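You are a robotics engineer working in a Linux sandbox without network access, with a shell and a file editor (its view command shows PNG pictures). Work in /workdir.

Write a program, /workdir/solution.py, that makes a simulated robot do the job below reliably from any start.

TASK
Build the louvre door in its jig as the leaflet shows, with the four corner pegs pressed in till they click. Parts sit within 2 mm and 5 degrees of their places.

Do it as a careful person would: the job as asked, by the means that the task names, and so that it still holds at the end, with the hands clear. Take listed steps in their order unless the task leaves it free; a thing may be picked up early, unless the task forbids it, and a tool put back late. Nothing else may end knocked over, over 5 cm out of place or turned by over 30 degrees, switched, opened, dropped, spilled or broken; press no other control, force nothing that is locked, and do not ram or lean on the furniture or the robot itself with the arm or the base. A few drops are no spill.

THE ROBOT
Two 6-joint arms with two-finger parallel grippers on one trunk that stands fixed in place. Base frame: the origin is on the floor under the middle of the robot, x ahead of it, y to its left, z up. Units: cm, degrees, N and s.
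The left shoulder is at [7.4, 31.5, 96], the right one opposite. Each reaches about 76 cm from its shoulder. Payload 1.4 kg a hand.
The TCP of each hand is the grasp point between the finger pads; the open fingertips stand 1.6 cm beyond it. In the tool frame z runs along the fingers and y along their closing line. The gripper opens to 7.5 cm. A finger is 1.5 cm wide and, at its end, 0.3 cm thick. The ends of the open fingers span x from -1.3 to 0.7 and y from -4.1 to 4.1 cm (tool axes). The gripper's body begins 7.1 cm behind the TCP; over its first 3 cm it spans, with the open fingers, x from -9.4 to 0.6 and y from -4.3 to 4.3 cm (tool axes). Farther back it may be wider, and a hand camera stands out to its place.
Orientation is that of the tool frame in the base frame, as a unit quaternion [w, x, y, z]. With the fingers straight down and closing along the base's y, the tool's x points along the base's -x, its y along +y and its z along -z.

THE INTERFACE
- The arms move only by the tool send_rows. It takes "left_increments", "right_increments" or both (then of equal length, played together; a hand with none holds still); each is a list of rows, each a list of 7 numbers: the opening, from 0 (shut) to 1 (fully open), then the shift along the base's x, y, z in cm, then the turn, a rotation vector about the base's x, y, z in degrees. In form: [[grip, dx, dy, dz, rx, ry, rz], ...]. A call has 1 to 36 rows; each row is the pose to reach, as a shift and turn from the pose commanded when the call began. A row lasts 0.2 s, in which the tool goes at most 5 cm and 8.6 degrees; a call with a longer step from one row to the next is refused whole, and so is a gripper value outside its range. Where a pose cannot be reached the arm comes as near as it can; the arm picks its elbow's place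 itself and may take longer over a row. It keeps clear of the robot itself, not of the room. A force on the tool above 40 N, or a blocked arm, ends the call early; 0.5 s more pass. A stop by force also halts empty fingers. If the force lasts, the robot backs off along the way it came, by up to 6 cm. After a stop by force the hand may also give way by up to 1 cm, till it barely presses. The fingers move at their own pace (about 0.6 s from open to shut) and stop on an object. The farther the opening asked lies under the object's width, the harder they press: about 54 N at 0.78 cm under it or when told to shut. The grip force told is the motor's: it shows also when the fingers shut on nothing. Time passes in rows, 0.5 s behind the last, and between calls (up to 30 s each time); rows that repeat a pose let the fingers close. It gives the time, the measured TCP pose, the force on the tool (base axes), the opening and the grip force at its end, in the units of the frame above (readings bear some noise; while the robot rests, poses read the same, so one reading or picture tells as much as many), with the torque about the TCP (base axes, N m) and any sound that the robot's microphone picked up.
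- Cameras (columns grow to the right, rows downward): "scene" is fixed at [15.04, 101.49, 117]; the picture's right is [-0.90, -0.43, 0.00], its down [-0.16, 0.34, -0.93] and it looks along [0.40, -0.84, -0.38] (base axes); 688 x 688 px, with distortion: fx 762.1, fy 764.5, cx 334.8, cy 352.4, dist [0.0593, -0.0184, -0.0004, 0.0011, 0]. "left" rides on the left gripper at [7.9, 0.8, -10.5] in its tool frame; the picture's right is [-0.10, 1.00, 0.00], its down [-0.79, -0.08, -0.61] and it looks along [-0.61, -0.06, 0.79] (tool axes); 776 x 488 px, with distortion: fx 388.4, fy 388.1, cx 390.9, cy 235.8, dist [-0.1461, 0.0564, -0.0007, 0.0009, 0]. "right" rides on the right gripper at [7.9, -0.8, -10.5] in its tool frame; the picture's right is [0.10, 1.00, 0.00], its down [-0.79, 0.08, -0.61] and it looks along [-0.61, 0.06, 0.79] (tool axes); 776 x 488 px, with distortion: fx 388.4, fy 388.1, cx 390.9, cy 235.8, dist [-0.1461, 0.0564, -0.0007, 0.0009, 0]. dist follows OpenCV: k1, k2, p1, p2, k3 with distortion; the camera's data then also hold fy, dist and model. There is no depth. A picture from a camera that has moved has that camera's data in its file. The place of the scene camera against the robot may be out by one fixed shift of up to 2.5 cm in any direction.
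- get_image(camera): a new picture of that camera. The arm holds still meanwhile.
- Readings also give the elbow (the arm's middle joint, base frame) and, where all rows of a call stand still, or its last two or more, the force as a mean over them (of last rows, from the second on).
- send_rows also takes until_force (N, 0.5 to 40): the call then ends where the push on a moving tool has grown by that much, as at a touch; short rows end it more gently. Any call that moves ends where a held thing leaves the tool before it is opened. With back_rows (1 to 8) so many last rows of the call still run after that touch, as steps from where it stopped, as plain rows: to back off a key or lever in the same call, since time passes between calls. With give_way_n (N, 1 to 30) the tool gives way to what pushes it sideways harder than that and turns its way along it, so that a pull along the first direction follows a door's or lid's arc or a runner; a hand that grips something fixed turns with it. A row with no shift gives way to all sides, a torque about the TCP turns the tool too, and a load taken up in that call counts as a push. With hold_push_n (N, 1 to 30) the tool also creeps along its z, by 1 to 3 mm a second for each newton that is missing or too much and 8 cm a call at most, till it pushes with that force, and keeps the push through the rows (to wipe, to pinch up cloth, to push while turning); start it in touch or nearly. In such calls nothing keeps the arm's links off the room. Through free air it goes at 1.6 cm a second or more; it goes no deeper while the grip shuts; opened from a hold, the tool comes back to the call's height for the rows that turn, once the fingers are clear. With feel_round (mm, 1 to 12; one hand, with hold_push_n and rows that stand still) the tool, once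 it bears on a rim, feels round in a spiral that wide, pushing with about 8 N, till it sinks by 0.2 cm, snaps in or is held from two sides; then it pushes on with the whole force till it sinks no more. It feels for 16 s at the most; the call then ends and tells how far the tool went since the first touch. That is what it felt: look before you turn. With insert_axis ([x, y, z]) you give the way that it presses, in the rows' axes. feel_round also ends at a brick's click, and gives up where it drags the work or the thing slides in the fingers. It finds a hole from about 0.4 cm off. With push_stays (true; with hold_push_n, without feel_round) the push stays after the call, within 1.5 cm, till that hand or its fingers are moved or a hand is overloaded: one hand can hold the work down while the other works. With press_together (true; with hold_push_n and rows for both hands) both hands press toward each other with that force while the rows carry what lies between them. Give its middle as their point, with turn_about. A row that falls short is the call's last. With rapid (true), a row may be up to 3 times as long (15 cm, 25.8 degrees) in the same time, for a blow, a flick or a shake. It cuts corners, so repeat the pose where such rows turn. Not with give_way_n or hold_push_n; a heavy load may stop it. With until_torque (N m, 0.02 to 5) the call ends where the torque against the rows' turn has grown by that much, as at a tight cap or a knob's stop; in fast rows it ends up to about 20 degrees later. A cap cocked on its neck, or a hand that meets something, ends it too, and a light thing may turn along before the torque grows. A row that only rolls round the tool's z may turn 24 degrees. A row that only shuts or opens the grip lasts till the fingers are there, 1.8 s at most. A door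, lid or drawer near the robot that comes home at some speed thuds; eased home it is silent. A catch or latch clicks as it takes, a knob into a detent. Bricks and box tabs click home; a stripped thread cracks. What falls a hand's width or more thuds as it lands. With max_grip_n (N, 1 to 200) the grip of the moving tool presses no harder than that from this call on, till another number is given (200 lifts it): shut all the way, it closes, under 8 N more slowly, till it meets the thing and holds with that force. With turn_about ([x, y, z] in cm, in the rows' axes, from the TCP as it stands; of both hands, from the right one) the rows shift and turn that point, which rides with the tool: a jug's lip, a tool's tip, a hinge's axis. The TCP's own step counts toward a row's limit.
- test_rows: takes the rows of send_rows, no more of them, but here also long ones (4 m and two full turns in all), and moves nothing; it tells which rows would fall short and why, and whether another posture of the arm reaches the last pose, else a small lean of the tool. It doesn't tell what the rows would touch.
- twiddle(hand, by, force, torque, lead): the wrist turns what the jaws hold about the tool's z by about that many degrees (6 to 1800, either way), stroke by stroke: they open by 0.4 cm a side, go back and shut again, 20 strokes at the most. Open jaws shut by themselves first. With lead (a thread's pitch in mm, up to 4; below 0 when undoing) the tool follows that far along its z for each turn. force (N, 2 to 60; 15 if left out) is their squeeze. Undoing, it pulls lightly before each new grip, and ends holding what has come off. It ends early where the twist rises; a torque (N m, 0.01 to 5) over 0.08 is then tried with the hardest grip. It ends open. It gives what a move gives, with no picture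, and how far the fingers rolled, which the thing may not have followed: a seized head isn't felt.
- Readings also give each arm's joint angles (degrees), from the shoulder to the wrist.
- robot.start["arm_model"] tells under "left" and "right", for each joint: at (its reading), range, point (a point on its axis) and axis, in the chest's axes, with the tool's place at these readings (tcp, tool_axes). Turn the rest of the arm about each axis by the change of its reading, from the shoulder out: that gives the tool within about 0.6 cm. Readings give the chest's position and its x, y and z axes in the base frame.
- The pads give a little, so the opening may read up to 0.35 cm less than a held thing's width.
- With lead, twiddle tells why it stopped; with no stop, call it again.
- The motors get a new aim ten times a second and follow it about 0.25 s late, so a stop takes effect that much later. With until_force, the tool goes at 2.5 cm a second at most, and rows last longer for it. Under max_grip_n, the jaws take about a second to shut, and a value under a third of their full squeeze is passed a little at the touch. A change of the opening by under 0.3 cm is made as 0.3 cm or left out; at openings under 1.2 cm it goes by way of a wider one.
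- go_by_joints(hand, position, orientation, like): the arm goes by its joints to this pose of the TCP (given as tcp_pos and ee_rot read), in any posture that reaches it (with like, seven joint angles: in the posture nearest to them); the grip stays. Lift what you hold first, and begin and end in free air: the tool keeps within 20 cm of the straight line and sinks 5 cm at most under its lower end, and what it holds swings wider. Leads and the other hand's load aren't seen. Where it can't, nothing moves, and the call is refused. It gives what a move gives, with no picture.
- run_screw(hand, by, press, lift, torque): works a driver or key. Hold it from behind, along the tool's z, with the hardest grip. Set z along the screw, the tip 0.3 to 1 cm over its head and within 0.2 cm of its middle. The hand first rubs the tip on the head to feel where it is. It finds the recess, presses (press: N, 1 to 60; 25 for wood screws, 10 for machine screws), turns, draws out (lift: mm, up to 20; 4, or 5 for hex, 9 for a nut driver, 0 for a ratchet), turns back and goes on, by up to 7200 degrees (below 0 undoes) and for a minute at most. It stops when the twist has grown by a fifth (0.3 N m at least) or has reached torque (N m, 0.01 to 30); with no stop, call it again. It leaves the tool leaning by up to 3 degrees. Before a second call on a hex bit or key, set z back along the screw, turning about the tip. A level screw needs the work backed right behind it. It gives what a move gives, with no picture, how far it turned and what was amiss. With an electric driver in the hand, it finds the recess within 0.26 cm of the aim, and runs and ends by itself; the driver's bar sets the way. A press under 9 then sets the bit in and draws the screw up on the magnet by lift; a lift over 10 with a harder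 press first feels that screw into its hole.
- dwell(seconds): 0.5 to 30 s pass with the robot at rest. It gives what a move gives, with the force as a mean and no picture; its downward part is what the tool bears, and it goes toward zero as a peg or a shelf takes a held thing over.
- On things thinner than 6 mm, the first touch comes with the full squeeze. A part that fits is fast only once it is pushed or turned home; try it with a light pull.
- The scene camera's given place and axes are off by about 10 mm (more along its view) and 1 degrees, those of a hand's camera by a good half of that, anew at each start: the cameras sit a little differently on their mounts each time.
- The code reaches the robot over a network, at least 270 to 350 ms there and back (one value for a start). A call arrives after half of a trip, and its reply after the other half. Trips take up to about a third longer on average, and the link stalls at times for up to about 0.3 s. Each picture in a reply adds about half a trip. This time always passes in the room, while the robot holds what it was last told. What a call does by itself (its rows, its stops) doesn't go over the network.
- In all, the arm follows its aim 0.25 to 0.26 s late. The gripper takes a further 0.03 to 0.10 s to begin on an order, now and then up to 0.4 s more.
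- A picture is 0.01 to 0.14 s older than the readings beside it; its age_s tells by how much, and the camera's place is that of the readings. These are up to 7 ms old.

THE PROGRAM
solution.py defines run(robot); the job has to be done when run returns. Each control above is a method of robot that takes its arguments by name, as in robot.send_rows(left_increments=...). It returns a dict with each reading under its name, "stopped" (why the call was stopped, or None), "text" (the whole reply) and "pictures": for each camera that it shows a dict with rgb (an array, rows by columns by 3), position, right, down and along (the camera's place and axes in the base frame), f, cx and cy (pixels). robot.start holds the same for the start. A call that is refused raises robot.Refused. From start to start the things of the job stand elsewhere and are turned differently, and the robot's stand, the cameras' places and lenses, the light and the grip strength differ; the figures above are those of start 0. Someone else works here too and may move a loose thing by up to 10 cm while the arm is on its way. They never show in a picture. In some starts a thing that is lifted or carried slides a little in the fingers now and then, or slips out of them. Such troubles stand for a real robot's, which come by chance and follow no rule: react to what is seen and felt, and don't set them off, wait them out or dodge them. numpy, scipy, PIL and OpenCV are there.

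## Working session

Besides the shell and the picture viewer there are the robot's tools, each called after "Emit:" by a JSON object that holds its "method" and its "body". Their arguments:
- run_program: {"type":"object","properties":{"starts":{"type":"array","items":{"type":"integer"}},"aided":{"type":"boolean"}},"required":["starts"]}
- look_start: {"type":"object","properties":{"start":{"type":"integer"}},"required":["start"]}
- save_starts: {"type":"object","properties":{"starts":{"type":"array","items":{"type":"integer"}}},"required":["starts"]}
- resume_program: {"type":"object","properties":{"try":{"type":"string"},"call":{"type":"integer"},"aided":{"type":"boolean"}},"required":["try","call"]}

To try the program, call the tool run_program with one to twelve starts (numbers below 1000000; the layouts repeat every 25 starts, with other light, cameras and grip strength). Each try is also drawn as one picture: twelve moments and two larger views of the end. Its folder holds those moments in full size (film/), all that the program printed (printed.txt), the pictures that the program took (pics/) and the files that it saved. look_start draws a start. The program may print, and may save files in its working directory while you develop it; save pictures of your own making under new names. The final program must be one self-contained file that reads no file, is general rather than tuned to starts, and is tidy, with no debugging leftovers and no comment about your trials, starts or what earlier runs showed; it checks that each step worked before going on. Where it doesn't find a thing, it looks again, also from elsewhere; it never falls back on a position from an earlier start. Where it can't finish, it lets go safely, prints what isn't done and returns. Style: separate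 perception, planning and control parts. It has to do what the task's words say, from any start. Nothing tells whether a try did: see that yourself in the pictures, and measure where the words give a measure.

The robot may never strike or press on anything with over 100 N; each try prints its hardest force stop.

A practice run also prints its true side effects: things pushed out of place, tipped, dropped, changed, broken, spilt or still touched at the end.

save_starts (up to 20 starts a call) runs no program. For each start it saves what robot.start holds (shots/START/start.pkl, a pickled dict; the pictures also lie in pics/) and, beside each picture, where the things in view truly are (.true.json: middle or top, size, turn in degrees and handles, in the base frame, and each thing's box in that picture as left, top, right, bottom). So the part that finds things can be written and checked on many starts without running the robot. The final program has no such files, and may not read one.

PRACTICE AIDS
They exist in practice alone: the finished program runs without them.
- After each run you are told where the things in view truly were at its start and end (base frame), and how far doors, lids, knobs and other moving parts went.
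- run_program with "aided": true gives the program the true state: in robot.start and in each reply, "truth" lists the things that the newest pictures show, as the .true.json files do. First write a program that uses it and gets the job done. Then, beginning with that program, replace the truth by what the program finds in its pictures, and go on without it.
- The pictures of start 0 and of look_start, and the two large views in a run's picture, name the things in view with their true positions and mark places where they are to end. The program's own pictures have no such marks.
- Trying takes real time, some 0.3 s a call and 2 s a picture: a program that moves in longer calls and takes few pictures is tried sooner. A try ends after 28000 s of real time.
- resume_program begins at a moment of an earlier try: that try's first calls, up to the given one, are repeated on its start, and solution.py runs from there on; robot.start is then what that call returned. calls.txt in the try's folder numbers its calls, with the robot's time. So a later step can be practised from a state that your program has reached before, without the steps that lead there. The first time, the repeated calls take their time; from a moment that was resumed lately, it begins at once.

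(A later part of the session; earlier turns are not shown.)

```bash
cd /workdir && cat src/e_parts.py src/e_scene.py
```

```text
# ======================================================================================
# The parts and their seats
# ======================================================================================

def is_jig_green(rgb):
    return (rgb[..., 1] > rgb[..., 0] - 4) & (rgb[..., 1] > 60)


def is_pale_wood(rgb):
    return (rgb[..., 0] > 110) & (rgb[..., 1] > 0.68 * rgb[..., 0])


def is_brown_wood(rgb):
    return (rgb[..., 0] > 40) & (rgb[..., 1] < 0.86 * rgb[..., 0]) & (rgb[..., 2] > 0.25 * rgb[..., 0])


def is_any_wood(rgb):
    return is_pale_wood(rgb) | is_brown_wood(rgb)


def is_jig_or_door(rgb):
    return is_jig_green(rgb) | is_any_wood(rgb)


def is_dark_wood(rgb):
    return (rgb[..., 0] < 210) & (rgb[..., 1] < 0.74 * rgb[..., 0]) & (rgb[..., 2] > 0.2 * rgb[..., 0])


@dataclasses.dataclass(eq=False)
class Kind:
    """A sort of part."""

    name: str
    count: int
    shape: Shape
    size: tuple             # half sizes
    has_colour: object
    symmetries: list        # the turns that leave it as it is
    askew: tuple            # how far it may be off a level rest: height, roll, pitch
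    least_share: float      # of its edges that the pictures must show
    grip_depth: float = 0   # of the fingertips under its top
    grip_offset: float = 0  # from its middle toward the camera, so that an end is in view

    @property
    def lies(self):
        """The ways in which it may lie: rolls about its length that look alike from above, and the height of its top."""
        if self is PEG:
            return [((0,), 0.5)]
        if self is STRIP:
            return [((0, 180, 38, -38), 1.5), ((90, -90), 3.4)]
        return [((0,), 2.6), ((90,), 0.6)] if self is SLAT else [((0, 180), 2.8), ((90, -90), 3.6)]

    @property
    def corners(self):
        return np.array(list(itertools.product(BOTH, BOTH, BOTH))) * self.size

    def coloured(self, view, place, others):
        """The share of the points on the part's top that have its colour."""
        length, width, _ = np.minimum(self.size, 9)
        along = np.linspace(-0.8, 0.8, 12) * length
        points = apply(place, np.c_[along, np.resize([0.3, -0.3], 12) * width, 0 * along])
        points[:, 2] += 0.85 / np.max(np.abs(place[2, :3]) / self.size) if self is not PEG else 0.15
        points = points[view.shows(points) & ~others.hide(points, view.camera[:3, 3])]
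        return min(1.0, self.has_colour(view.colours(points)).mean() / 0.8) if len(points) else 1.0


AS_IT_IS, END_FOR_END = [np.eye(4)], [np.eye(4), turn(z=180)]
ANY_WAY = END_FOR_END + [turn(x=180), turn(y=180)]
ROUND = [end @ turn(x=angle) for end in END_FOR_END for angle in range(0, 360, 10)]

LEFT_STILE = Kind("left stile", 1, stile_shape(1), (14.5, 1.8, 1.4), is_pale_wood, AS_IT_IS, (0.25, 2, 2), 0.7, 1.7, 2.5)
RIGHT_STILE = Kind("right stile", 1, stile_shape(-1), (14.5, 1.8, 1.4), is_pale_wood, AS_IT_IS, (0.25, 2, 2), 0.7, 1.7, 2.5)
RAIL = Kind("rail", 2, rail_shape(), (11.5, 1.8, 1.4), is_pale_wood, END_FOR_END, (0.25, 2, 2), 0.7, 1.7, 4.5)
PEG = Kind("peg", 4, PegShape(), (1.5, 0.49, 0.49), is_dark_wood, ROUND, (0.35, 0.01, 7), 0.48, 0.95, 0.0)
SLAT = Kind("slat", 10, slat_shape(), (8.65, 0.31, 1.3), is_pale_wood, ANY_WAY, (0.25, 3, 1), 0.55, 1.2, 3.0)
STRIP = Kind("cover strip", 2, strip_shape(), (10.8, 1.7, 0.42), is_brown_wood, END_FOR_END, (0.4, 8, 3), 0.6, 0.75, 4.5)
TRAY = Kind("tray", 1, tray_shape(), (9.5, 1.18, 0.5), is_any_wood, AS_IT_IS, (0.2, 0.5, 0.5), 0.55)


class Part:
    """A loose part: its pose in the base frame, how sure that is, and how well the pictures bore it out."""

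    def __init__(self, kind, place, cov):
        self.kind, self.pose, self.cov = kind, place, cov
        self.hits = self.seen = self.looks = 0
        self.sought = False

    @property
    def blocks(self):
        return self.kind.shape.blocks.moved(self.pose)

    @property
    def spine(self):
        return apply(self.pose, np.outer(np.linspace(-0.9, 0.9, 9), (self.kind.size[0], 0, 0)))

    @property
    def way_out(self):
        """A slat that stands in slots is drawn out along them."""
        edgewise = self.pose[:3, 2] * np.sign(self.pose[2, 2])
        return edgewise if self.kind is SLAT and edgewise[2] > 0.6 else UP

    @property
    def share(self):
        return self.hits / max(self.seen, 1)

    @property
    def merit(self):
        return self.hits - 0.8 * (self.seen - self.hits)

    def overlaps(self, other):
        """Whether this is only another reading of the other part, at much the same place."""
        lifts = np.outer(np.arange(-2, 2.1, 0.5), (0, 0, 1))
        body = Blocks([other.pose], [other.kind.size])
        return np.mean(np.min([body.distance(self.spine + lift) for lift in lifts], 0) < (1.2 if self.kind is SLAT else 0.3)) > 0.3


# How a part is led into its seat: one end goes in first and finds its stop, then the rest follows.
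# Each station gives the shift along and across the part, the height, the dip of the first end, the roll and the yaw.
LEAD_IN = {
    "stile": [(-0.45, -0.4, 2.4, 3.2, 0, 0), (-0.45, -0.4, 1.05, 3.2, 0, 0), (0.6, -0.4, 1.0, 3.2, 0, 0),
              (0.55, -0.4, 0.35, 0, 0, 0), (0.3, 0.7, 0.3, 0, 0, 0), (0.1, 0.6, -0.6, 0, 0, 0), (0, 0.3, -0.8, 0, 0, 0)],
    "rail": [(-0.35, -0.5, 2.7, 4, 8, 0), (-0.35, -0.5, 1.45, 4, 8, 0), (0.7, -0.5, 1.35, 4, 8, 0), (0.7, -0.5, 0.8, 0, 8, 0),
             (0.4, 0.5, 0.6, 0, 2, 0), (0.2, 0.4, -0.6, 0, 0, 0), (-0.2, 0, -1.2, 0, -1, 0), (0, 0, -1.2, 0, 0, 0)],
    "peg": [(-0.3, 0, 1.6, 32, 0, 0), (-0.3, 0, 0.6, 32, 0, 0), (0.6, 0, 0.55, 32, 0, 0), (0.5, 0, 0.4, 16, 0, 0),
            (0.3, 0, 0.2, 0, 0, 0), (0, 0, -0.3, 0, 0, 0)],
    "slat": [(-0.3, 0.27, 4.5, 7, 0, -0.6), (-0.3, 0.27, 3.0, 7, 0, -0.6), (0.7, 0.2, 2.4, 7, 0, -0.6),
             (1.0, 0.2, 1.6, 1, 0, -0.6), (0.7, 0.15, 0.8, -0.5, 0, -0.4), (0.1, 0.05, -0.5, 0, 0, 0)],
    "strip": [(0, -0.4, 1.9, 0, 18, 0), (0, -0.4, 0.55, 0, 18, 0), (0, 0.4, 0.45, 0, 18, 0), (0, 0.3, 0.2, 0, 9, 0),
              (0, 0.15, -0.1, 0, 0, 0), (0, 0, -1.0, 0, 0, 0)],
}


class Seat:
    """A part's place in the jig's frame, with the parts that guide it there and the side on which it has a stop."""

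    def __init__(self, name, kind, nominal, lead_in, guides=(), stop_side=1):
        self.name, self.kind, self.nominal = name, kind, nominal
        self.lead_in, self.guides, self.stop_side = lead_in, guides, stop_side
        self.grip_depth = kind.grip_depth
        self.taken, self.done, self.presses = None, False, 0

    def stations(self, tool):
        """The tool's poses on the way in, for a tool that has this pose once the part is home."""
        if self.kind is PEG:
            lean = tool[:3, 2] + 0.1 * tool[:3, 0]
            foot = shift(*self.pose[:3, 3] - (0, 0, PegShape.HALF)) @ turn(z=np.degrees(np.arctan2(lean[1], lean[0])))
        else:
            foot = self.pose @ shift(z=self.kind.shape.points[:, 2].min())
        side = self.stop_side
        return np.array([foot @ shift(along, side * across, height) @ turn(y=dip, z=yaw) @ turn(x=-side * roll)
                         for along, across, height, dip, roll, yaw in self.lead_in]) @ inverse(foot) @ tool

    @property
    def pose(self):
        """Where the part belongs, given where its guides have come to lie."""
        moves = [to_twist(inverse(self.nominal) @ level(guide.taken @ inverse(guide.nominal), 0) @ self.nominal)
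                 for guide in self.guides]
        return self.nominal @ from_twist(np.mean(moves, 0)) if moves else self.nominal

    @property
    def poses(self):
        return [self.pose @ symmetry for symmetry in self.kind.symmetries]

    @property
    def way_out(self):
        return UP if self.kind is PEG else self.pose[:3, 2]

    def height_of(self, place):
        """How far a part with this pose stands out of the seat; being aside counts, too."""
        home = self.turned_like(self.pose, place)
        marks = np.outer(BOTH, (1.5, 0, 0)) if self.kind is PEG else self.kind.corners
        offsets = apply(place, marks) - apply(home, marks)
        heights = offsets @ self.way_out
        return max(heights.max(), np.linalg.norm(offsets - np.outer(heights, self.way_out), axis=1).max() - 0.35)

    def note(self, place):
        """A part with this pose has been seen to sit here."""
        place = self.turned_like(place, self.nominal)
        self.taken = place if self.kind in (PEG, SLAT) else level(place, self.nominal[2, 3])

    def turned_like(self, seat_pose, place):
        """The one among the equal poses in this seat that is nearest to the given pose."""
        return max((seat_pose @ symmetry for symmetry in self.kind.symmetries),
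                   key=lambda option: np.sum(option[:3, :3] * place[:3, :3]))


def leaflet_steps():
    """The seats, step by step."""
    sides, ends = {"left": 1, "right": -1}, {"far": 1, "near": -1}
    stiles = [Seat(f"{side} stile", kind, shift(0, 9.7 * sides[side], 1.4), LEAD_IN["stile"], (), sides[side])
              for side, kind in zip(sides, (LEFT_STILE, RIGHT_STILE))]
    rails = [Seat(f"{end} rail", RAIL, shift(12.7 * ends[end], 0, 1.4) @ turn(z=90), LEAD_IN["rail"], stiles, ends[end])
             for end in ends]
    pegs = [Seat(f"{end} {side} peg", PEG, shift(12.7 * ends[end], 9.7 * sides[side], 3.6) @ turn(y=90), LEAD_IN["peg"], [rail])
            for end, rail in zip(ends, rails) for side in sides]
    slats = [Seat(f"slat {k + 1}", SLAT, shift(9 - 2 * k, 0, 1.65) @ turn(y=-SLANT) @ turn(z=90), LEAD_IN["slat"], stiles)
             for k in (9, *range(9))]
    slats[0].grip_depth = 0.8  # a finger that went deeper would be wedged between this slat and the rail
    strips = [Seat(f"{side} cover strip", STRIP, shift(0, 9.7 * sides[side], DOOR_TOP + 0.42), LEAD_IN["strip"], [stile])
              for side, stile in zip(sides, stiles)]
    return stiles, rails, pegs, slats, strips


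# ======================================================================================
# Perception: the jig and the parts on the bench
# ======================================================================================

JIG = jig_shape()
CHEST = Blocks.box((-15, -43.8, 79), (16.3, 43.8, 85.2))
ARM_NOISE = spread(0.08, 0.08, 0.08, 0.15, 0.15, 0.15)
PLAY = spread(0.03, 0.03, 0.01, 0.05, 0.03, 0.15)


class Scene:
    """What is known about the bench."""

    def __init__(self, calibration):
        self.calibration, self.parts, self.steps = calibration, [], leaflet_steps()
        self.load, self.vacated, self.failed_grips = None, {}, []
        self.fixtures = CHEST + Blocks.box((0, -120, 60), (120, 120, BENCH))
        self.red_at_foot = 0.0

    @property
    def jig(self):
        return self.calibration.jig()

    @property
    def seats(self):
        return list(itertools.chain(*self.steps))

    def door(self, without=None):
        """The jig with the parts in it as one shape."""
        shape = Shape()
        shape.include(JIG, np.eye(4))
        for seat in self.seats:
            if seat.taken is not None and seat is not without:
                shape.include(seat.kind.shape, seat.taken)
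        return shape

    def keep_off_leaflet(self):
        """The leaflet leans back on a stand behind the jig."""
        foot = shift(self.jig[0, 3] + 19.5, self.jig[1, 3], BENCH) @ turn(y=24)
        self.fixtures += Blocks.box((0, -22, -1), (12, 22, 32), foot)

    def loose(self, *without):
        return sum((part.blocks for part in self.parts if part not in without), Blocks())

    def obstacles(self, *without):
        return self.fixtures + self.door().blocks.moved(self.jig) + self.loose(*without)

    def over_jig(self, place):
        return (np.abs(inverse(self.jig) @ place)[:2, 3] < (15, 12.5)).all()

    def known(self, kind):
        return [part for part in self.parts if part.kind is kind]

    def missing(self, kind):
        return kind.count - len(self.known(kind)) - sum(seat.kind is kind and seat.taken is not None for seat in self.seats)

    def arm_doubt(self, view, place):
        """Covariance of a pose in a picture that stems from the arm, as a twist about that pose."""
        if view.doubt is None:
            view.doubt = self.calibration.tool_spread(view.hand, backward(view.hand, view.reading)) + 2 * ARM_NOISE
        return carry_spread(view.doubt, inverse(place) @ view.tool)

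    # ---- the jig

    def find_jig(self, view, expected=()):
        """Search the whole picture for the jig."""
        self.calibration.hold_jig()
        colour = is_jig_green if self.steps[0][0].taken is None else is_jig_or_door
        guesses = [guess @ turn(z=90 * round((heading(self.jig) - heading(guess)) / 90))
                   for guess in itertools.islice(propose([view], (16.1, 13.3), colour, JIG_FLOOR), 3)]
        fits = [locate(view, self.door(), guess, self.arm_doubt(view, guess) + spread(2.5, 2.5, 0.1, 0.1, 0.1, 5),
                       self.hiding(view), searches=3, enough=0.76) for guess in [*guesses, *expected]]
        LOG("    find jig", [(fit.count, round(fit.share, 2), fit.pose[:2, 3].round(1).tolist()) for fit in fits])  # dev
        fits = [fit for fit in fits if fit.share > 0.6 and fit.count > 90]
        if not fits:
            return None
        fit = max(fits, key=lambda fit: fit.merit)
        self.calibration.forget_jig(fit.pose)
        return self.learn(view, fit)

    def hiding(self, view):
        """What may hide the door in this picture."""
        load = self.load
        held = load.part.kind.shape.blocks.moved(view.tool @ load.held) if load and load.hand == view.hand else Blocks()
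        return held + self.loose() + CHEST

    def sight_jig(self, view, least_share=0.5):
        """The jig's pose as this picture shows it, or None."""
        self.calibration.loosen_jig(0.04, 0.08)
        fit = locate(view, self.door(), self.jig, self.arm_doubt(view, self.jig), self.hiding(view), enough=0.72)
        LOG(f"    door v{view.number} n={fit.count} s={fit.share:.2f}", to_twist(inverse(view.tool) @ self.jig @ inverse(fit.pose) @ view.tool))  # dev
        if fit.share < least_share or fit.count < 30:
            return None
        return self.learn(view, fit)

    def sight_strained(self, view):
        """The jig's pose in a picture taken while the arm bears on it and bends, or None; that teaches nothing."""
        cov = self.arm_doubt(view, self.jig) + spread(0.25, 0.25, 0.25, 0.4, 0.4, 0.4)
        fit = locate(view, self.door(), self.jig, cov, self.hiding(view), enough=0.72)
        LOG(f"    strained v{view.number} n={fit.count} s={fit.share:.2f}", to_twist(inverse(self.jig) @ fit.pose))  # dev
        return fit.pose if fit.share > 0.6 and fit.count > 25 else None

    def learn(self, view, fit):
        tool_in_jig = inverse(fit.pose) @ view.tool
        cov = carry_spread(2 * np.linalg.inv(fit.information + 0.1 * np.eye(6)), inverse(tool_in_jig)) + ARM_NOISE
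        self.calibration.learn(view.hand, backward(view.hand, view.reading), tool_in_jig, cov)
        view.tool = self.calibration.truly(view.hand, view.reading)
        return view.tool @ inverse(tool_in_jig)

    def weigh_corners(self, view, jig):
        """Gather evidence on which end of the jig has the red corners."""
        for end, side in itertools.product(BOTH, BOTH):
            points = apply(jig, [(end * 15.3, side * y, 1.0) for y in (9.5, 10.3, 11.0)]
                           + [(end * x, side * 12.3, 1.0) for x in (12.5, 13.3, 14.0)])
            red, green, _ = view.colours(points[view.shows(points)]).T
            self.red_at_foot -= end * np.sum((red - green) / (red + green + 1) - 0.2)

    def sight_seated(self, view, jig, seat, guess, cov):
        """Fit a part that lies in the jig; the poses are in the jig's frame."""
        fit = locate(view, seat.kind.shape, jig @ guess, cov, self.hiding(view) + self.door(seat).blocks.moved(jig))
        fit.pose = inverse(jig) @ fit.pose
        return fit

    def sight_in_seat(self, view, jig, seat):
        """The fit of the part that was put into this seat, or None."""
        kind = seat.kind
        covs = [spread(0.8, 0.08, 0.08, 0.01, 2, 2)] if kind is PEG else \
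            [spread(0.12, 0.1, 0.15, 1, 0.6, 0.5), spread(0.5, 0.4, 0.8, 5, 3, 2)]
        fits = [self.sight_seated(view, jig, seat, seat.taken, cov) for cov in covs]
        LOG("      in seat", [(fit.count, round(fit.share, 2)) for fit in fits])  # dev
        fit = fits[0] if fits[0].share > fits[-1].share - 0.12 else fits[-1]
        return fit if fit.share > kind.least_share and fit.count > 12 else None

    def sight_guides(self, view, jig, seat):
        """The parts that lead another one in have some play in the jig."""
        for guide in seat.guides:
            fit = self.sight_seated(view, jig, guide, guide.taken, PLAY)
            if fit.share > 0.6:
                guide.taken = level(fit.pose, guide.nominal[2, 3])

    # ---- loose parts

    def follow(self, part, views, others):
        """Correct a part's pose by each picture that shows it; gives its pose as the last of them shows it."""
        def cover(view):
            return (view.shows(part.spine) / np.linalg.norm(part.spine - view.camera[:3, 3], axis=1)).mean()

        shown = None
        for view in sorted((view for view in views if cover(view) > 0.003), key=cover, reverse=True)[:4]:
            total = part.cov + self.arm_doubt(view, part.pose)
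            fit = locate(view, part.kind.shape, part.pose, total, others, searches=1 + 2 * (len(views) == 1))
            move = to_twist(inverse(part.pose) @ fit.pose)
            coloured = part.kind.coloured(view, fit.pose, others) if len(views) > 1 else 1.0
            part.hits += coloured * fit.count - move @ np.linalg.solve(total, move)
            part.seen += len(fit.seen)
            if coloured * fit.share > 0.4 and fit.count > 12:
                gain, shown = part.cov @ np.linalg.inv(total), fit
                part.pose = part.pose @ from_twist(gain @ move)
                part.cov, part.looks = part.cov - gain @ (total - fit.cov) @ gain.T, part.looks + 1
            elif part.seen > 100 and part.share < 0.3:
                break
        return shown

    def sight_close(self, view, part, others):
        """The part's pose as a picture from just above it shows it, or None."""
        kind, cov = part.kind, part.cov + self.arm_doubt(view, part.pose)
        narrow, wide = (cov + spread(share * kind.size[0], *[aside] * 2, 0, 0, 0) for share, aside in ((0.07, 0.05), (0.3, 0.3)))
        fit, _ = locate_either(view, kind.shape, part.pose, narrow, wide, others)
        LOG(f"    part v{view.number}", fit.count, round(fit.share, 2), to_twist(inverse(part.pose) @ fit.pose))  # dev
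        return fit.pose if fit.share > min(kind.least_share, 0.6) - 0.05 and fit.count > 12 else None

    def candidates(self, views, kinds, rolls, heights):
        """Parts of these like kinds, rolled about their length by one of these angles, that the pictures may show."""
        first, others, missing = kinds[0], self.obstacles(), sum(map(self.missing, kinds))
        length, width, depth = np.take(first.size, [0, 2, 1] if rolls[0] % 180 else [0, 1, 2])
        cov = spread(0.1 * length + 0.3, 0.3, *first.askew, 1 + 10 / length)
        clear = []
        for group in [views] + [[view] for view in views]:
            if len(clear) >= missing + (first is PEG and missing):
                return
            for height in heights:
                tops = (top for top in propose(group, (min(length, 11.2), width), first.has_colour, height)
                        if others.distance(top[None, :3, 3])[0] > 0.2 + 0.6 * (first is SLAT))
                for top in itertools.islice(tops, missing + 3):
                    tries = [Part(kind, top @ shift(z=-depth) @ turn(z=yaw) @ turn(x=roll), carry_spread(cov, turn(x=-roll)))
                             for kind in kinds for roll in rolls for yaw in ((0,) if kind.symmetries[1:] else (0, 180))]
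                    if any(map(tries[0].overlaps, clear)):
                        continue
                    for part in tries:
                        self.follow(part, views, others)
                    best = max(tries, key=lambda part: part.merit)
                    if np.median(others.distance(best.spine)) > depth - 0.7:
                        clear += [best] if best.share > first.least_share + 0.15 and best.looks >= 2 else []
                        yield best

    def best_of(self, parts):
        """These readings of missing parts, best first, as long as any is missing and no known part has that place."""
        for part in sorted(parts, key=lambda part: -part.merit):
            if self.missing(part.kind) > 0 and not any(map(part.overlaps, self.parts)):
                yield part

    def add(self, part):
        """Note a loose part; it cannot be inside what it lies on."""
        up = np.abs(part.pose[2, :3])
        depth = PegShape.RADIUS if part.kind is PEG and up[0] < 0.7 else np.min(part.kind.size / np.maximum(up, 1e-6))
        below = part.pose[:3, 3] - np.outer(np.arange(0, depth, 0.02), UP)
        part.pose = shift(z=0.02 * np.sum(self.obstacles().distance(below) < 0)) @ part.pose
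        self.parts.append(part)
        LOG(f"  found {part.kind.name} {part.pose[:3, 3]} yaw {heading(part.pose):.0f} tilt {tilt(part.pose):.0f} share {part.share:.2f}")  # dev

    def discover(self, views, kinds, rolls, heights):
        """Note the parts of these kinds that are still missing and that the pictures show."""
        for part in self.best_of(self.candidates(views, kinds, rolls, heights)):
            if part.share > part.kind.least_share and part.looks >= 2:
                self.add(part)

    def discover_stray(self, views, kind):
        """Look for a part of this kind on any of the things that it may have come to lie on."""
        before = len(self.parts)
        supports = np.array([BENCH, TRAY_TOP, 76.0, JIG_FLOOR + PANEL, 77.7, JIG_FLOOR + DOOR_TOP])
        for rolls, height in kind.lies:
            if len(self.parts) == before:
                self.discover(views, (kind,), rolls, supports + height)
        for part in self.parts[before:]:
            part.sought = True
        return len(self.parts) > before

    # ---- the part in the hand

    def sight_load(self, view):
        """Correct the held part's pose in the tool frame; tells whether it has slid in the fingers."""
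        kind, held = self.load.part.kind, self.load.held
        wobble = 3 if kind is STRIP else 0.7
        steady, loose = (carry_spread(cov, inverse(held) @ shift(z=1.0))
                         for cov in (spread(0.16, 0.04, 0.1, 0.5, 0.6, 0.5), spread(0.5, 0.04, 0.5, wobble, 7, wobble)))
        fit, slid = locate_either(view, kind.shape, view.tool @ held, steady, loose, handicap={SLAT: 10, PEG: 5}.get(kind, 1))
        LOG(f"    held v{view.number} n={fit.count} s={fit.share:.2f}", to_twist(inverse(held) @ inverse(view.tool) @ fit.pose), "SLID" * slid)  # dev
        if fit.share > 0.4:
            self.load.held = inverse(view.tool) @ fit.pose
        return slid
```

```bash
cd /workdir && cat src/f_planning.py
```

```text
# ======================================================================================
# Planning: clearances, routes, viewpoints
# ======================================================================================

HOVER, DRAW_BACK = 4.5, 10.0
FINGERTIPS = shift(z=FINGER_TIP)
UNDER_CHEST = CHEST + CHEST.moved(shift(z=-4.5))


def pointing(yaw=0.0, pitch=0.0, roll=0.0):
    """Fingers down with the camera on the -x side; a positive pitch lowers the camera's side."""
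    return turn(z=yaw) @ turn(x=roll) @ turn(y=180 - pitch)


@functools.cache
def gripper_cloud(opening):
    """Balls that cover the gripper, its camera and the wrist: x, y, z and radius, in the tool frame."""
    balls = []
    along, rear, thick = np.array(FINGER_SECTIONS)[::-1].T
    for z in (1.6, 1.1, 0.6, 0.0, -0.6, -1.2, -2, -3, -4, -5, -6.1):
        back, out = np.interp(z, along, rear), np.interp(z, along, thick)
        balls += [(x, side * (opening / 2 + y), z, 0.05 * (FINGER_TIP - z))
                  for x in np.linspace(back, FINGER_FRONT, 4) for y in (0, out) for side in BOTH]
    balls += [(x, y, z, 0.7) for x in (0.4, -3, -6, -9.2) for y in (-4.2, 0, 4.2) for z in (-7.2, -10)]
    balls += [(-4.4, 0, -13, 3.6), (-4.4, 0, -17, 5.5), (1, 0, -12, 1.0), (4.5, 0, -11.5, 1.2), (8.3, 0, -11, 2.1)]
    return np.array(balls)


def gripper_blocks(opening):
    """Boxes that cover the gripper, its camera and the wrist, in the tool frame."""
    blocks = Blocks.box((-9.6, -4.8, -22), (1, 4.8, -6.1)) + Blocks.box((0, -2, -13.5), (10.5, 2, -9))
    along, rear, thick = np.array(FINGER_SECTIONS)[::-1].T
    for side, z in itertools.product(BOTH, np.arange(-6.1, 1, 1.1)):
        blocks += Blocks.box((np.interp(z, along, rear), side * opening / 2, z),
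                             (FINGER_FRONT, side * (opening / 2 + np.interp(z, along, thick)), z + 1.1))
    return blocks


def clearance(tool, opening, obstacles, load=None):
    """The least gap between the obstacles and the gripper, or the points that it carries."""
    balls = gripper_cloud(round(opening, 1))
    if load is not None:
        balls = np.vstack([balls, np.c_[load, np.zeros(len(load))]])
    return (obstacles.near(tool[:3, 3], 26).distance(apply(tool, balls[:, :3])) - balls[:, 3]).min()


def working_gap(scene, hand, tool, opening, obstacles):
    """The clearance at a pose that is come to from above; the robot keeps off its chest by what its motors read."""
    gap = clearance(tool, opening, obstacles)
    if gap > 0 and clearance(tool, opening, UNDER_CHEST) < 4:
        return min(gap, clearance(scene.calibration.as_read(hand, tool), opening, UNDER_CHEST) - 0.8)
    return gap


def joint_path(hand, stations, step=3.5, swing=6.0):
    """Tool poses, one to a row, that pass through these joint angles."""
    path = []
    for start, end in zip(stations, stations[1:]):
        probes = [forward(hand, joints) for joints in np.linspace(start, end, 7)]
        moves = np.array([to_twist(inverse(a) @ b) for a, b in zip(probes, probes[1:])])
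        rows = 6 * max(np.linalg.norm(moves[:, :3], axis=1).max() / step,
                       np.linalg.norm(moves[:, 3:], axis=1).max() / swing)
        path += [forward(hand, joints) for joints in np.linspace(start, end, int(rows) + 2)[1:]]
    return path


def routes(hand, start, end):
    """Ways from one pose to another, from the shortest to the widest."""
    def raised(tool, height, inward):
        joints = backward(hand, shift(z=height) @ tool)
        joints += np.array([0, -1, 1, 0, 0, 0]) * (inward + max(0, 28 - joints[2]) / 2)
        return np.clip(joints, JOINT_LOW + 2, JOINT_HIGH - 2)

    first, last = backward(hand, start), backward(hand, end)
    yield joint_path(hand, [first, last])
    for height, inward in ((2, 0), (4, 0), (7, 0), (5, 6), (10, 0), (10, 10), (14, 20)):
        yield joint_path(hand, [first, raised(start, height, inward), raised(end, height, inward), last])


def viewpoints(target, distance, yaw, pitch=0.0, roll=0.0):
    """Tool poses whose camera sees the target above the fingertips, from the wanted one outward."""
    options = sorted(itertools.product(range(0, -181, -15), BOTH, range(-30, 51, 5), (1, 0.85, 0.7, 1.2)),
                     key=lambda o: (o[0] / 35) ** 2 + ((o[2] - pitch) / 15) ** 2 + ((o[3] - 1) / 0.2) ** 2)
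    for aside, side, dip, share in options:
        eye_line = shift(*(share * distance * rot(y=-22) @ (0, 0, -1) - (7.9, 0, -10.5)))
        yield pose(target) @ pointing(yaw + side * aside, dip, roll) @ eye_line


# ======================================================================================
# Planning: how to take a part so that it can be put where it is wanted
# ======================================================================================

@dataclasses.dataclass
class Plan:
    cost: float
    hand: str
    part: Part
    held: np.ndarray        # the part's pose in the tool frame
    width: float
    opening: float
    roll: float             # of the fingers against the part, as they meet it
    target: np.ndarray = None  # the part's pose in the jig's frame; none if it is to be handed over
    seat: Seat = None       # none if the part is only to be laid down
    has_slid: bool = False

    @property
    def points(self):
        return apply(self.held, np.vstack([self.part.kind.corners, self.part.kind.shape.points[::3]]))


def rest_frames(part):
    """Frames in the part whose z points up and whose y crosses it, each with the half width and the half height."""
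    length, width, depth = part.kind.size
    if part.kind is not PEG:
        quarter = max(range(4), key=lambda k: (part.pose @ turn(x=90 * k))[2, 2] + 0.3 * (k == 0))
        return [(part.pose @ turn(x=90 * quarter) @ end, *((depth, width) if quarter % 2 else (width, depth)))
                for end in END_FOR_END]
    if abs(part.pose[2, 0]) > 0.7:
        return [(pose(part.pose[:3, 3], rot(z=yaw)), width, length) for yaw in range(0, 360, 15)]
    lying = part.pose @ turn(x=np.degrees(np.arctan2(-part.pose[2, 1], part.pose[2, 2])))
    return [(lying @ turn(z=yaw), length if yaw % 180 else width, depth) for yaw in range(0, 360, 90)]


def grip_choices(kind, width, height, for_seat):
    """The pitches, the slants (roll and yaw) and the shifts along the part with which it may be met.

    A slat or a peg may be met at a slant; it turns square to the fingers as they shut.
    A lying peg is stood up by taking it with the hand leaning one way, and leaning the hand the other way.
    """
    pitches, square = range(-40, 41, 5), [(0, 0)]
    if kind is not PEG:
        rolls = (0, 10, -10, 20, -20, 27, -27, 33, -33) if width < 0.4 else (0,)
        flat_slat = kind is SLAT and width > 0.4
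        return () if flat_slat and for_seat else pitches, [(roll, 0) for roll in rolls], (0, -1.5, -3, -4.5, 1.2)
    if height > 1:
        return pitches, square, (0,)
    if for_seat:
        return (37, 41, 45) if width < 1 else (), square, (0.45,)
    if width > 1:
        return (*range(-30, 43, 6), 45, 48), [(0, 0), (0, 12), (0, -12)], (0,)
    return pitches, list(itertools.product((0, 12, -12), (0, 25, -25))), (0, 0.8, -0.8)


def grips(part, seat):
    """Ways to take the part from above, for this seat or for none.

    Each entry is one pose of the part in the shut fingers, with its width and the ways to come by it: cost, tool pose, roll.
    """
    kind, for_seat = part.kind, seat is not None
    for frame, width, height in rest_frames(part):
        pitches, slants, changes = grip_choices(kind, width, height, for_seat)
        lowest = max(height - (seat or kind).grip_depth, 0.03 - height)
        ground = frame[2, 3] - height - (width * abs(frame[2, 1]) if kind is STRIP else 0)
        pivot = frame @ shift(z=0 if kind is PEG else (lowest + height) / 2)
        swings = np.array([pivot @ turn(z=yaw) @ turn(x=roll) @ inverse(pivot) for roll, yaw in slants])
        tips = np.array([(x, y * (width + 0.7), FINGER_TIP, 1) for x in (FINGER_FRONT, FINGER_REAR) for y in BOTH])
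        for pitch, change in itertools.product(pitches, changes):
            corner = max(FINGER_FRONT * np.sin(np.radians(pitch)), FINGER_REAR * np.sin(np.radians(pitch)))
            ahead = 0.85 * np.sin(np.radians(pitch)) if kind is PEG and width > 1 else -kind.grip_offset
            square = frame @ shift(ahead - change, 0, lowest + corner) @ pointing(0, pitch) @ inverse(FINGERTIPS)
            tools = swings @ square
            tools[:, 2, 3] += np.maximum(0, ground + 0.03 - (tools[:, 2] @ tips.T).min(1))
            cost = ((pitch + 5) / 20) ** 2 + (change / min(1.5, kind.size[0] / 2.5)) ** 2 + (kind is PEG and width > 1)
            if kind is PEG and for_seat and height < 1:
                cost = (45 - pitch) / 8
            yield inverse(square) @ part.pose, 2 * width, cost + np.abs(slants) @ (1 / 4, 1 / 6), tools, np.array(slants)[:, 0]


def reach_costs(calibration, hand, tools):
    """The cost of working near the joints' limits at these poses and just above them."""
    room = np.minimum(calibration.room(hand, tools), calibration.room(hand, shift(z=3) @ tools))
    stretch = np.linalg.norm(tools[..., :3, 3] - arm_base(hand), axis=-1) / 300
    return np.where((room > 3) & (tools[..., 2, 2] < -0.5), (np.maximum(14 - room, 0) / 5) ** 2 + stretch, np.inf)


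def gap_cost(gap):
    return np.inf if gap < 0.02 else 8 * max(0, 0.45 - gap)


def picks(scene, part, hand, seat, obstacles):
    """For each pose of the part in the shut fingers, the best way to come by it; the plans have no target yet."""
    for hold, width, costs, tools, rolls in grips(part, seat):
        costs, best = costs + reach_costs(scene.calibration, hand, tools), None
        for failed in scene.failed_grips:
            costs += 4 * np.exp(-np.square((tools - failed) / (0.35, 0.35, 0.35, 3)).sum((1, 2)))
        for k in np.argsort(costs):
            if costs[k] >= (best.cost if best else np.inf):
                break
            gaps = [(working_gap(scene, hand, tools[k], width + 2 * margin, obstacles), margin) for margin in (0.7, 0.5, 0.3)]
            gap, margin = max(gaps, key=lambda entry: min(entry[0] + 0.1, entry[1]))
            if (cost := costs[k] + gap_cost(gap)) < (best.cost if best else np.inf):
                best = Plan(cost, hand, part, inverse(tools[k]) @ part.pose, width, width + 2 * margin, rolls[k])
        if best:
            yield best, hold


def best_delivery(scene, hand, options, targets, extras, seat, obstacles, limit=np.inf):
    """The best of these ways to take a part, with the best of these poses in the jig's frame to bring it to; or None."""
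    if not options:
        return None
    best, places = None, np.array(targets)[None] @ inverse(np.array([hold for _, hold in options]))[:, None]
    total = reach_costs(scene.calibration, hand, scene.jig @ places) / (2 if seat else 1)
    total += np.array([plan.cost for plan, _ in options])[:, None] + extras
    for k, t in np.transpose(np.unravel_index(np.argsort(total, None)[:3000], total.shape)):
        plan = options[k][0]
        if total[k, t] >= limit:
            break
        gap = working_gap(scene, hand, scene.jig @ places[k, t], plan.width + 0.6, obstacles)
        cost = total[k, t] + gap_cost(gap + 0.8 * (plan.part.kind is SLAT))
        if seat and cost < limit:
            cost += reach_costs(scene.calibration, hand, scene.jig @ seat.stations(places[k, t])[:2]).max()
        if cost < limit:
            best, limit = dataclasses.replace(plan, cost=cost, target=targets[t], seat=seat), cost
    return best


def best_plan(scene, part, targets, extras=0, seat=None, without=()):
    """The best way to move a part to one of these poses in the jig's frame with one grip, or None."""
    obstacles, best = scene.obstacles(part, *without), None
    for hand in HANDS:
        options = list(picks(scene, part, hand, seat, obstacles))
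        best = best_delivery(scene, hand, options, targets, extras, seat, obstacles, best.cost if best else np.inf) or best
    return best


def plan_to_seat(scene, part, seat, without=()):
    """The camera comes very low when a lying peg is taken for its seat; only over the jig is that known to be safe.

    A strip that leans on its dowels can be held by a corner only.
    """
    risk = 12 * (part.kind is PEG and not scene.over_jig(part.pose))
    risk += 10 * (part.kind is STRIP and tilt(part.pose) > 20)
    return best_plan(scene, part, seat.poses, risk, seat, without)


def meeting_costs(calibration, hand, tools):
    """The cost of meeting the other hand at these poses, from straight behind them and with the wrist on its own side."""
    room = np.minimum(calibration.room(hand, tools), calibration.room(hand, tools @ shift(z=-DRAW_BACK)))
    wrists = tools[:, :3, 3] - tools[:, :3, :3] @ WRIST_TO_TCP
    fine = (room > 6) & (wrists[:, 1] * SIDE[hand] > 7) & (wrists[:, 0] > 24) & (wrists[:, 2] > 92)
    return np.where(fine, (np.maximum(25 - room, 0) / 12) ** 2 + (1 + tools[:, 2, 2]) / 2, np.inf)


def plan_hand_over(scene, load, seat):
    """The other hand's plan to take a held part over in the air and bring it to this seat, or None."""
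    kind, taker, giver = load.part.kind, OTHER[load.hand], gripper_blocks(load.width + 1.6)
    places = np.tile(np.eye(4), (12000, 1, 1))
    places[:, :3, :3] = Rotation.random(len(places), random_state=0).as_matrix()
    places[:, :3, 3] = RANDOM.uniform((32, -5, 94), (44, 5, 100), (len(places), 3))
    giving = meeting_costs(scene.calibration, load.hand, places @ inverse(load.held))
    places, giving, options = places[giving < np.inf], giving[giving < np.inf], []
    for (grip, width, costs, _, _), same in itertools.product(grips(Part(kind, np.eye(4), None), seat), kind.symmetries[::2]):
        hold = grip @ same
        gap = min(clearance(load.held @ inverse(hold) @ shift(z=-back), width + 1.8, giver) for back in (0, 2, HOVER))
        if costs[0] < 5 and gap > 0.5 and len(places):
            total = costs[0] + giving + meeting_costs(scene.calibration, taker, places @ inverse(hold)) + max(0, 1.5 - gap)
            options.append((Plan(total.min(), taker, Part(kind, places[total.argmin()], None), hold, width, width + 1.8, 0), hold))
    return best_delivery(scene, taker, options, seat.poses, 0, seat, scene.obstacles(load.part))


def plans_by_hand_over(scene, part, seat):
    """Ways to take a part so that the other hand can take it over."""
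    for hand in HANDS:
        options = sorted(picks(scene, part, hand, None, scene.obstacles(part)), key=lambda option: option[0].cost)
        for plan, hold in options[:12:4]:
            if onward := plan_hand_over(scene, dataclasses.replace(plan, held=hold), seat):
                yield dataclasses.replace(plan, cost=plan.cost + onward.cost + 3)
                break


def spare_place(scene, load):
    """A place to put down a part that can't go back to where it was taken: where the first slat or the first stile lay."""
    kind = load.part.kind
    if kind is SLAT:
        places = [scene.vacated[SLAT]]
    else:
        first, place = next(iter(scene.vacated.items()))
        places = [level(place, place[2, 3] - first.size[2] - kind.shape.points[:, 2].min()) @ shift(x) @ turn(z=yaw)
                  for x in (-5, 0, 5) for yaw in (0, 15, -15)]
    places = np.array([place @ same for place in places for same in kind.symmetries])
    return places[np.argmin(reach_costs(scene.calibration, load.hand, places @ inverse(load.held)))]


def resting_places(kind):
    """Where a part can be laid down on the jig's panel for a new grip."""
    if kind is PEG:
        return [shift(x, y, PANEL + PegShape.RADIUS) @ turn(z=yaw)
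                for x in (-6, -2, 2, 6) for y in (-3.5, 0, 3.5) for yaw in range(0, 180, 30)]
    if kind in (RAIL, LEFT_STILE, RIGHT_STILE):
        return [shift(x, y, PANEL + kind.size[2]) @ end
                for x in (0, 1.5, -1.5) for y in (0, 3.5, -3.5) for end in END_FOR_END[:3 - len(kind.symmetries)]]
    return []


def ways_on(scene, seat):
    """The poses in which a part for this seat can be laid down, and the cost of the way on from each of them."""
    kind, others = seat.kind, scene.known(seat.kind)
    obstacles, ways = scene.obstacles(*others), []
    for place in resting_places(kind):
        resting = Part(kind, scene.jig @ place, None)
        if obstacles.distance(apply(shift(z=0.5) @ resting.pose, kind.corners)).min() > 0.35 \
                and (plan := plan_to_seat(scene, resting, seat, others)):
            ways += [(place @ same, plan.cost + 1.2) for same in kind.symmetries]
    return zip(*ways) if ways else ((), ())


def plan_next(scene, seat):
    """The next move for this seat; a part that lies on the jig comes first, since it is in the way."""
    parts = scene.known(seat.kind)
    return plan_move(scene, seat, [part for part in parts if scene.over_jig(part.pose)]) or plan_move(scene, seat, parts)


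def plan_move(scene, seat, parts):
    """The cheapest move that brings one of these parts to this seat, or on its way there."""
    for pushed_aside in ((), parts) if seat.kind is PEG else ((),):
        plans = [plan for part in parts if (plan := plan_to_seat(scene, part, seat, pushed_aside))]
        if parts and min((plan.cost for plan in plans), default=np.inf) > (6 if seat.kind is PEG else 2):
            targets, onward = ways_on(scene, seat)
            plans += [plan for part in parts if targets and (plan := best_plan(scene, part, targets, onward, None, pushed_aside))]
        if seat.kind is not PEG and min((plan.cost for plan in plans), default=np.inf) > 9:
            plans += [plan for part in parts[:3] for plan in plans_by_hand_over(scene, part, seat)]
        if plans:
            return min(plans, key=lambda plan: plan.cost)
    return None


def centred(kind, held):
    """A part's pose in the tool frame once the fingers have shut on it."""
    across = max(held[:3, :3].T, key=lambda axis: abs(axis[1]))
    if kind is PEG and abs(held[1, 0]) < 0.7:
        across = np.cross(held[:3, 0], np.cross((0, 1, 0), held[:3, 0]))
    swing = Rotation.align_vectors([(0, 1, 0)], [across * np.sign(across[1])])[0].as_matrix()
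    square = shift(z=1) @ pose(matrix=swing) @ shift(z=-1) @ held
    return shift(y=-square[1, 3]) @ square


# ======================================================================================
# Planning: pressing, and shifting the jig
# ======================================================================================

def press_poses(scene, point):
    """Hands and tool poses in the jig's frame, best first, whose shut fingertips bear on this point of it."""
    options = list(itertools.product(range(0, 360, 15), range(0, 46, 5)))
    tools = np.array([shift(*point) @ pointing(yaw, pitch) @ inverse(FINGERTIPS) for yaw, pitch in options])
    costs = [((np.array(options)[:, 1] - 5) / 12) ** 2 + reach_costs(scene.calibration, hand, scene.jig @ tools)
             + reach_costs(scene.calibration, hand, shift(z=-4) @ scene.jig @ tools) for hand in HANDS]
    obstacles = scene.obstacles()
    for h, k in np.transpose(np.unravel_index(np.argsort(costs, None), np.shape(costs))):
        if costs[h][k] < np.inf and working_gap(scene, HANDS[h], shift(z=2) @ scene.jig @ tools[k], 0, obstacles) > 1.2:
            yield HANDS[h], tools[k]


def jig_handles(scene):
    """Where the jig can be held: frames in it whose y crosses the handle at the fingertips, and the handle's width."""
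    stiles, rails, _, _, strips = scene.steps
    handles = [(shift(15.19 * end, 9.3 * side, 0.2) @ turn(z=90), 1.19) for end in BOTH for side in BOTH]
    handles += [(seat.taken @ shift(x, 0, 0.2), 3.6) for seat in stiles if seat.taken is not None for x in (-7, 0)]
    handles += [(seat.taken @ shift(z=z), 3.6) for seat in rails if seat.taken is not None for z in (-0.3, 0.5)]
    return [(frame @ end, width) for frame, width in handles for end in END_FOR_END]


def working_place(scene, first_jig, seat):
    """The nearest place for the jig at which the arms reach this seat, and it can't tip over the bench's edge.

    Where the red corners are the far ones, the slats lean away from the robot: the jig is set askew for them.
    """
    x, y = scene.jig[:2, 3]
    square = 180 * round(heading(scene.jig) / 180)
    if square and seat.kind is SLAT:
        return shift(40.5, first_jig[1, 3] + 0.5, JIG_FLOOR) @ turn(z=square + 24)
    nearest, farthest = 36.7, min(39.8 + abs(y) / 3, 42.6)
    if seat.kind in (SLAT, STRIP) or seat.kind is PEG and (scene.jig @ seat.pose)[0, 3] < x:
        nearest = max([nearest, first_jig[0, 3] - 9] + [tray.pose[0, 3] - 9 for tray in scene.known(TRAY)])
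    if seat.kind in (SLAT, STRIP):
        nearest, farthest = max(nearest, 39.6 * (seat.kind is SLAT)), 44
    return shift(max(min(x, farthest), nearest), y, JIG_FLOOR) @ turn(z=square + np.clip(heading(scene.jig) - square, -4, 4))


def jig_miss(place, goal):
    corners = [(16 * end, 13 * side, 0) for end in BOTH for side in BOTH]
    return np.linalg.norm(apply(place, corners) - apply(goal, corners), axis=1).max()


def plan_haul(scene, goal, hands):
    """The stroke that brings the jig nearest to the goal: hand, tool pose in the jig's frame, opening, last tool pose."""
    obstacles, strokes = scene.obstacles(), []
    for (frame, width), pitch, share in itertools.product(jig_handles(scene), (0, -15, 15, 30), (1, 0.55)):
        tool = frame @ shift(z=0.012 * abs(pitch)) @ pointing(0, pitch) @ inverse(FINGERTIPS)
        start, end = scene.jig @ tool, between(scene.jig, goal, share) @ tool
        lever, way = np.cross((0, 0, 1), (start - scene.jig)[:3, 3]), (end - start)[:3, 3]
        slide = np.linalg.solve(np.eye(3) + np.outer(lever, lever) / 15 ** 2, way)
        yaw = np.degrees(lever @ slide / 15 ** 2)
        miss = jig_miss(shift(*slide) @ scene.jig @ turn(z=yaw), goal)
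        strokes += [(miss + abs(pitch) / 40 - frame[2, 3] * (frame[2, 3] < 1.5) / 5
                     + reach_costs(scene.calibration, hand, np.array([start, end])).sum() / 3, hand, tool, width, end)
                    for hand in hands]
    for cost, hand, tool, width, end in sorted(strokes, key=lambda stroke: stroke[0]):
        for margin in (0.6, 0.25):
            if cost < np.inf and working_gap(scene, hand, scene.jig @ tool, width + 2 * margin, obstacles) > 0.05 \
                    and working_gap(scene, hand, end, width + 2 * margin, scene.fixtures) > 0.5:
                return hand, tool, width + 2 * margin, end
    raise Trouble("the jig cannot be held anywhere")
```

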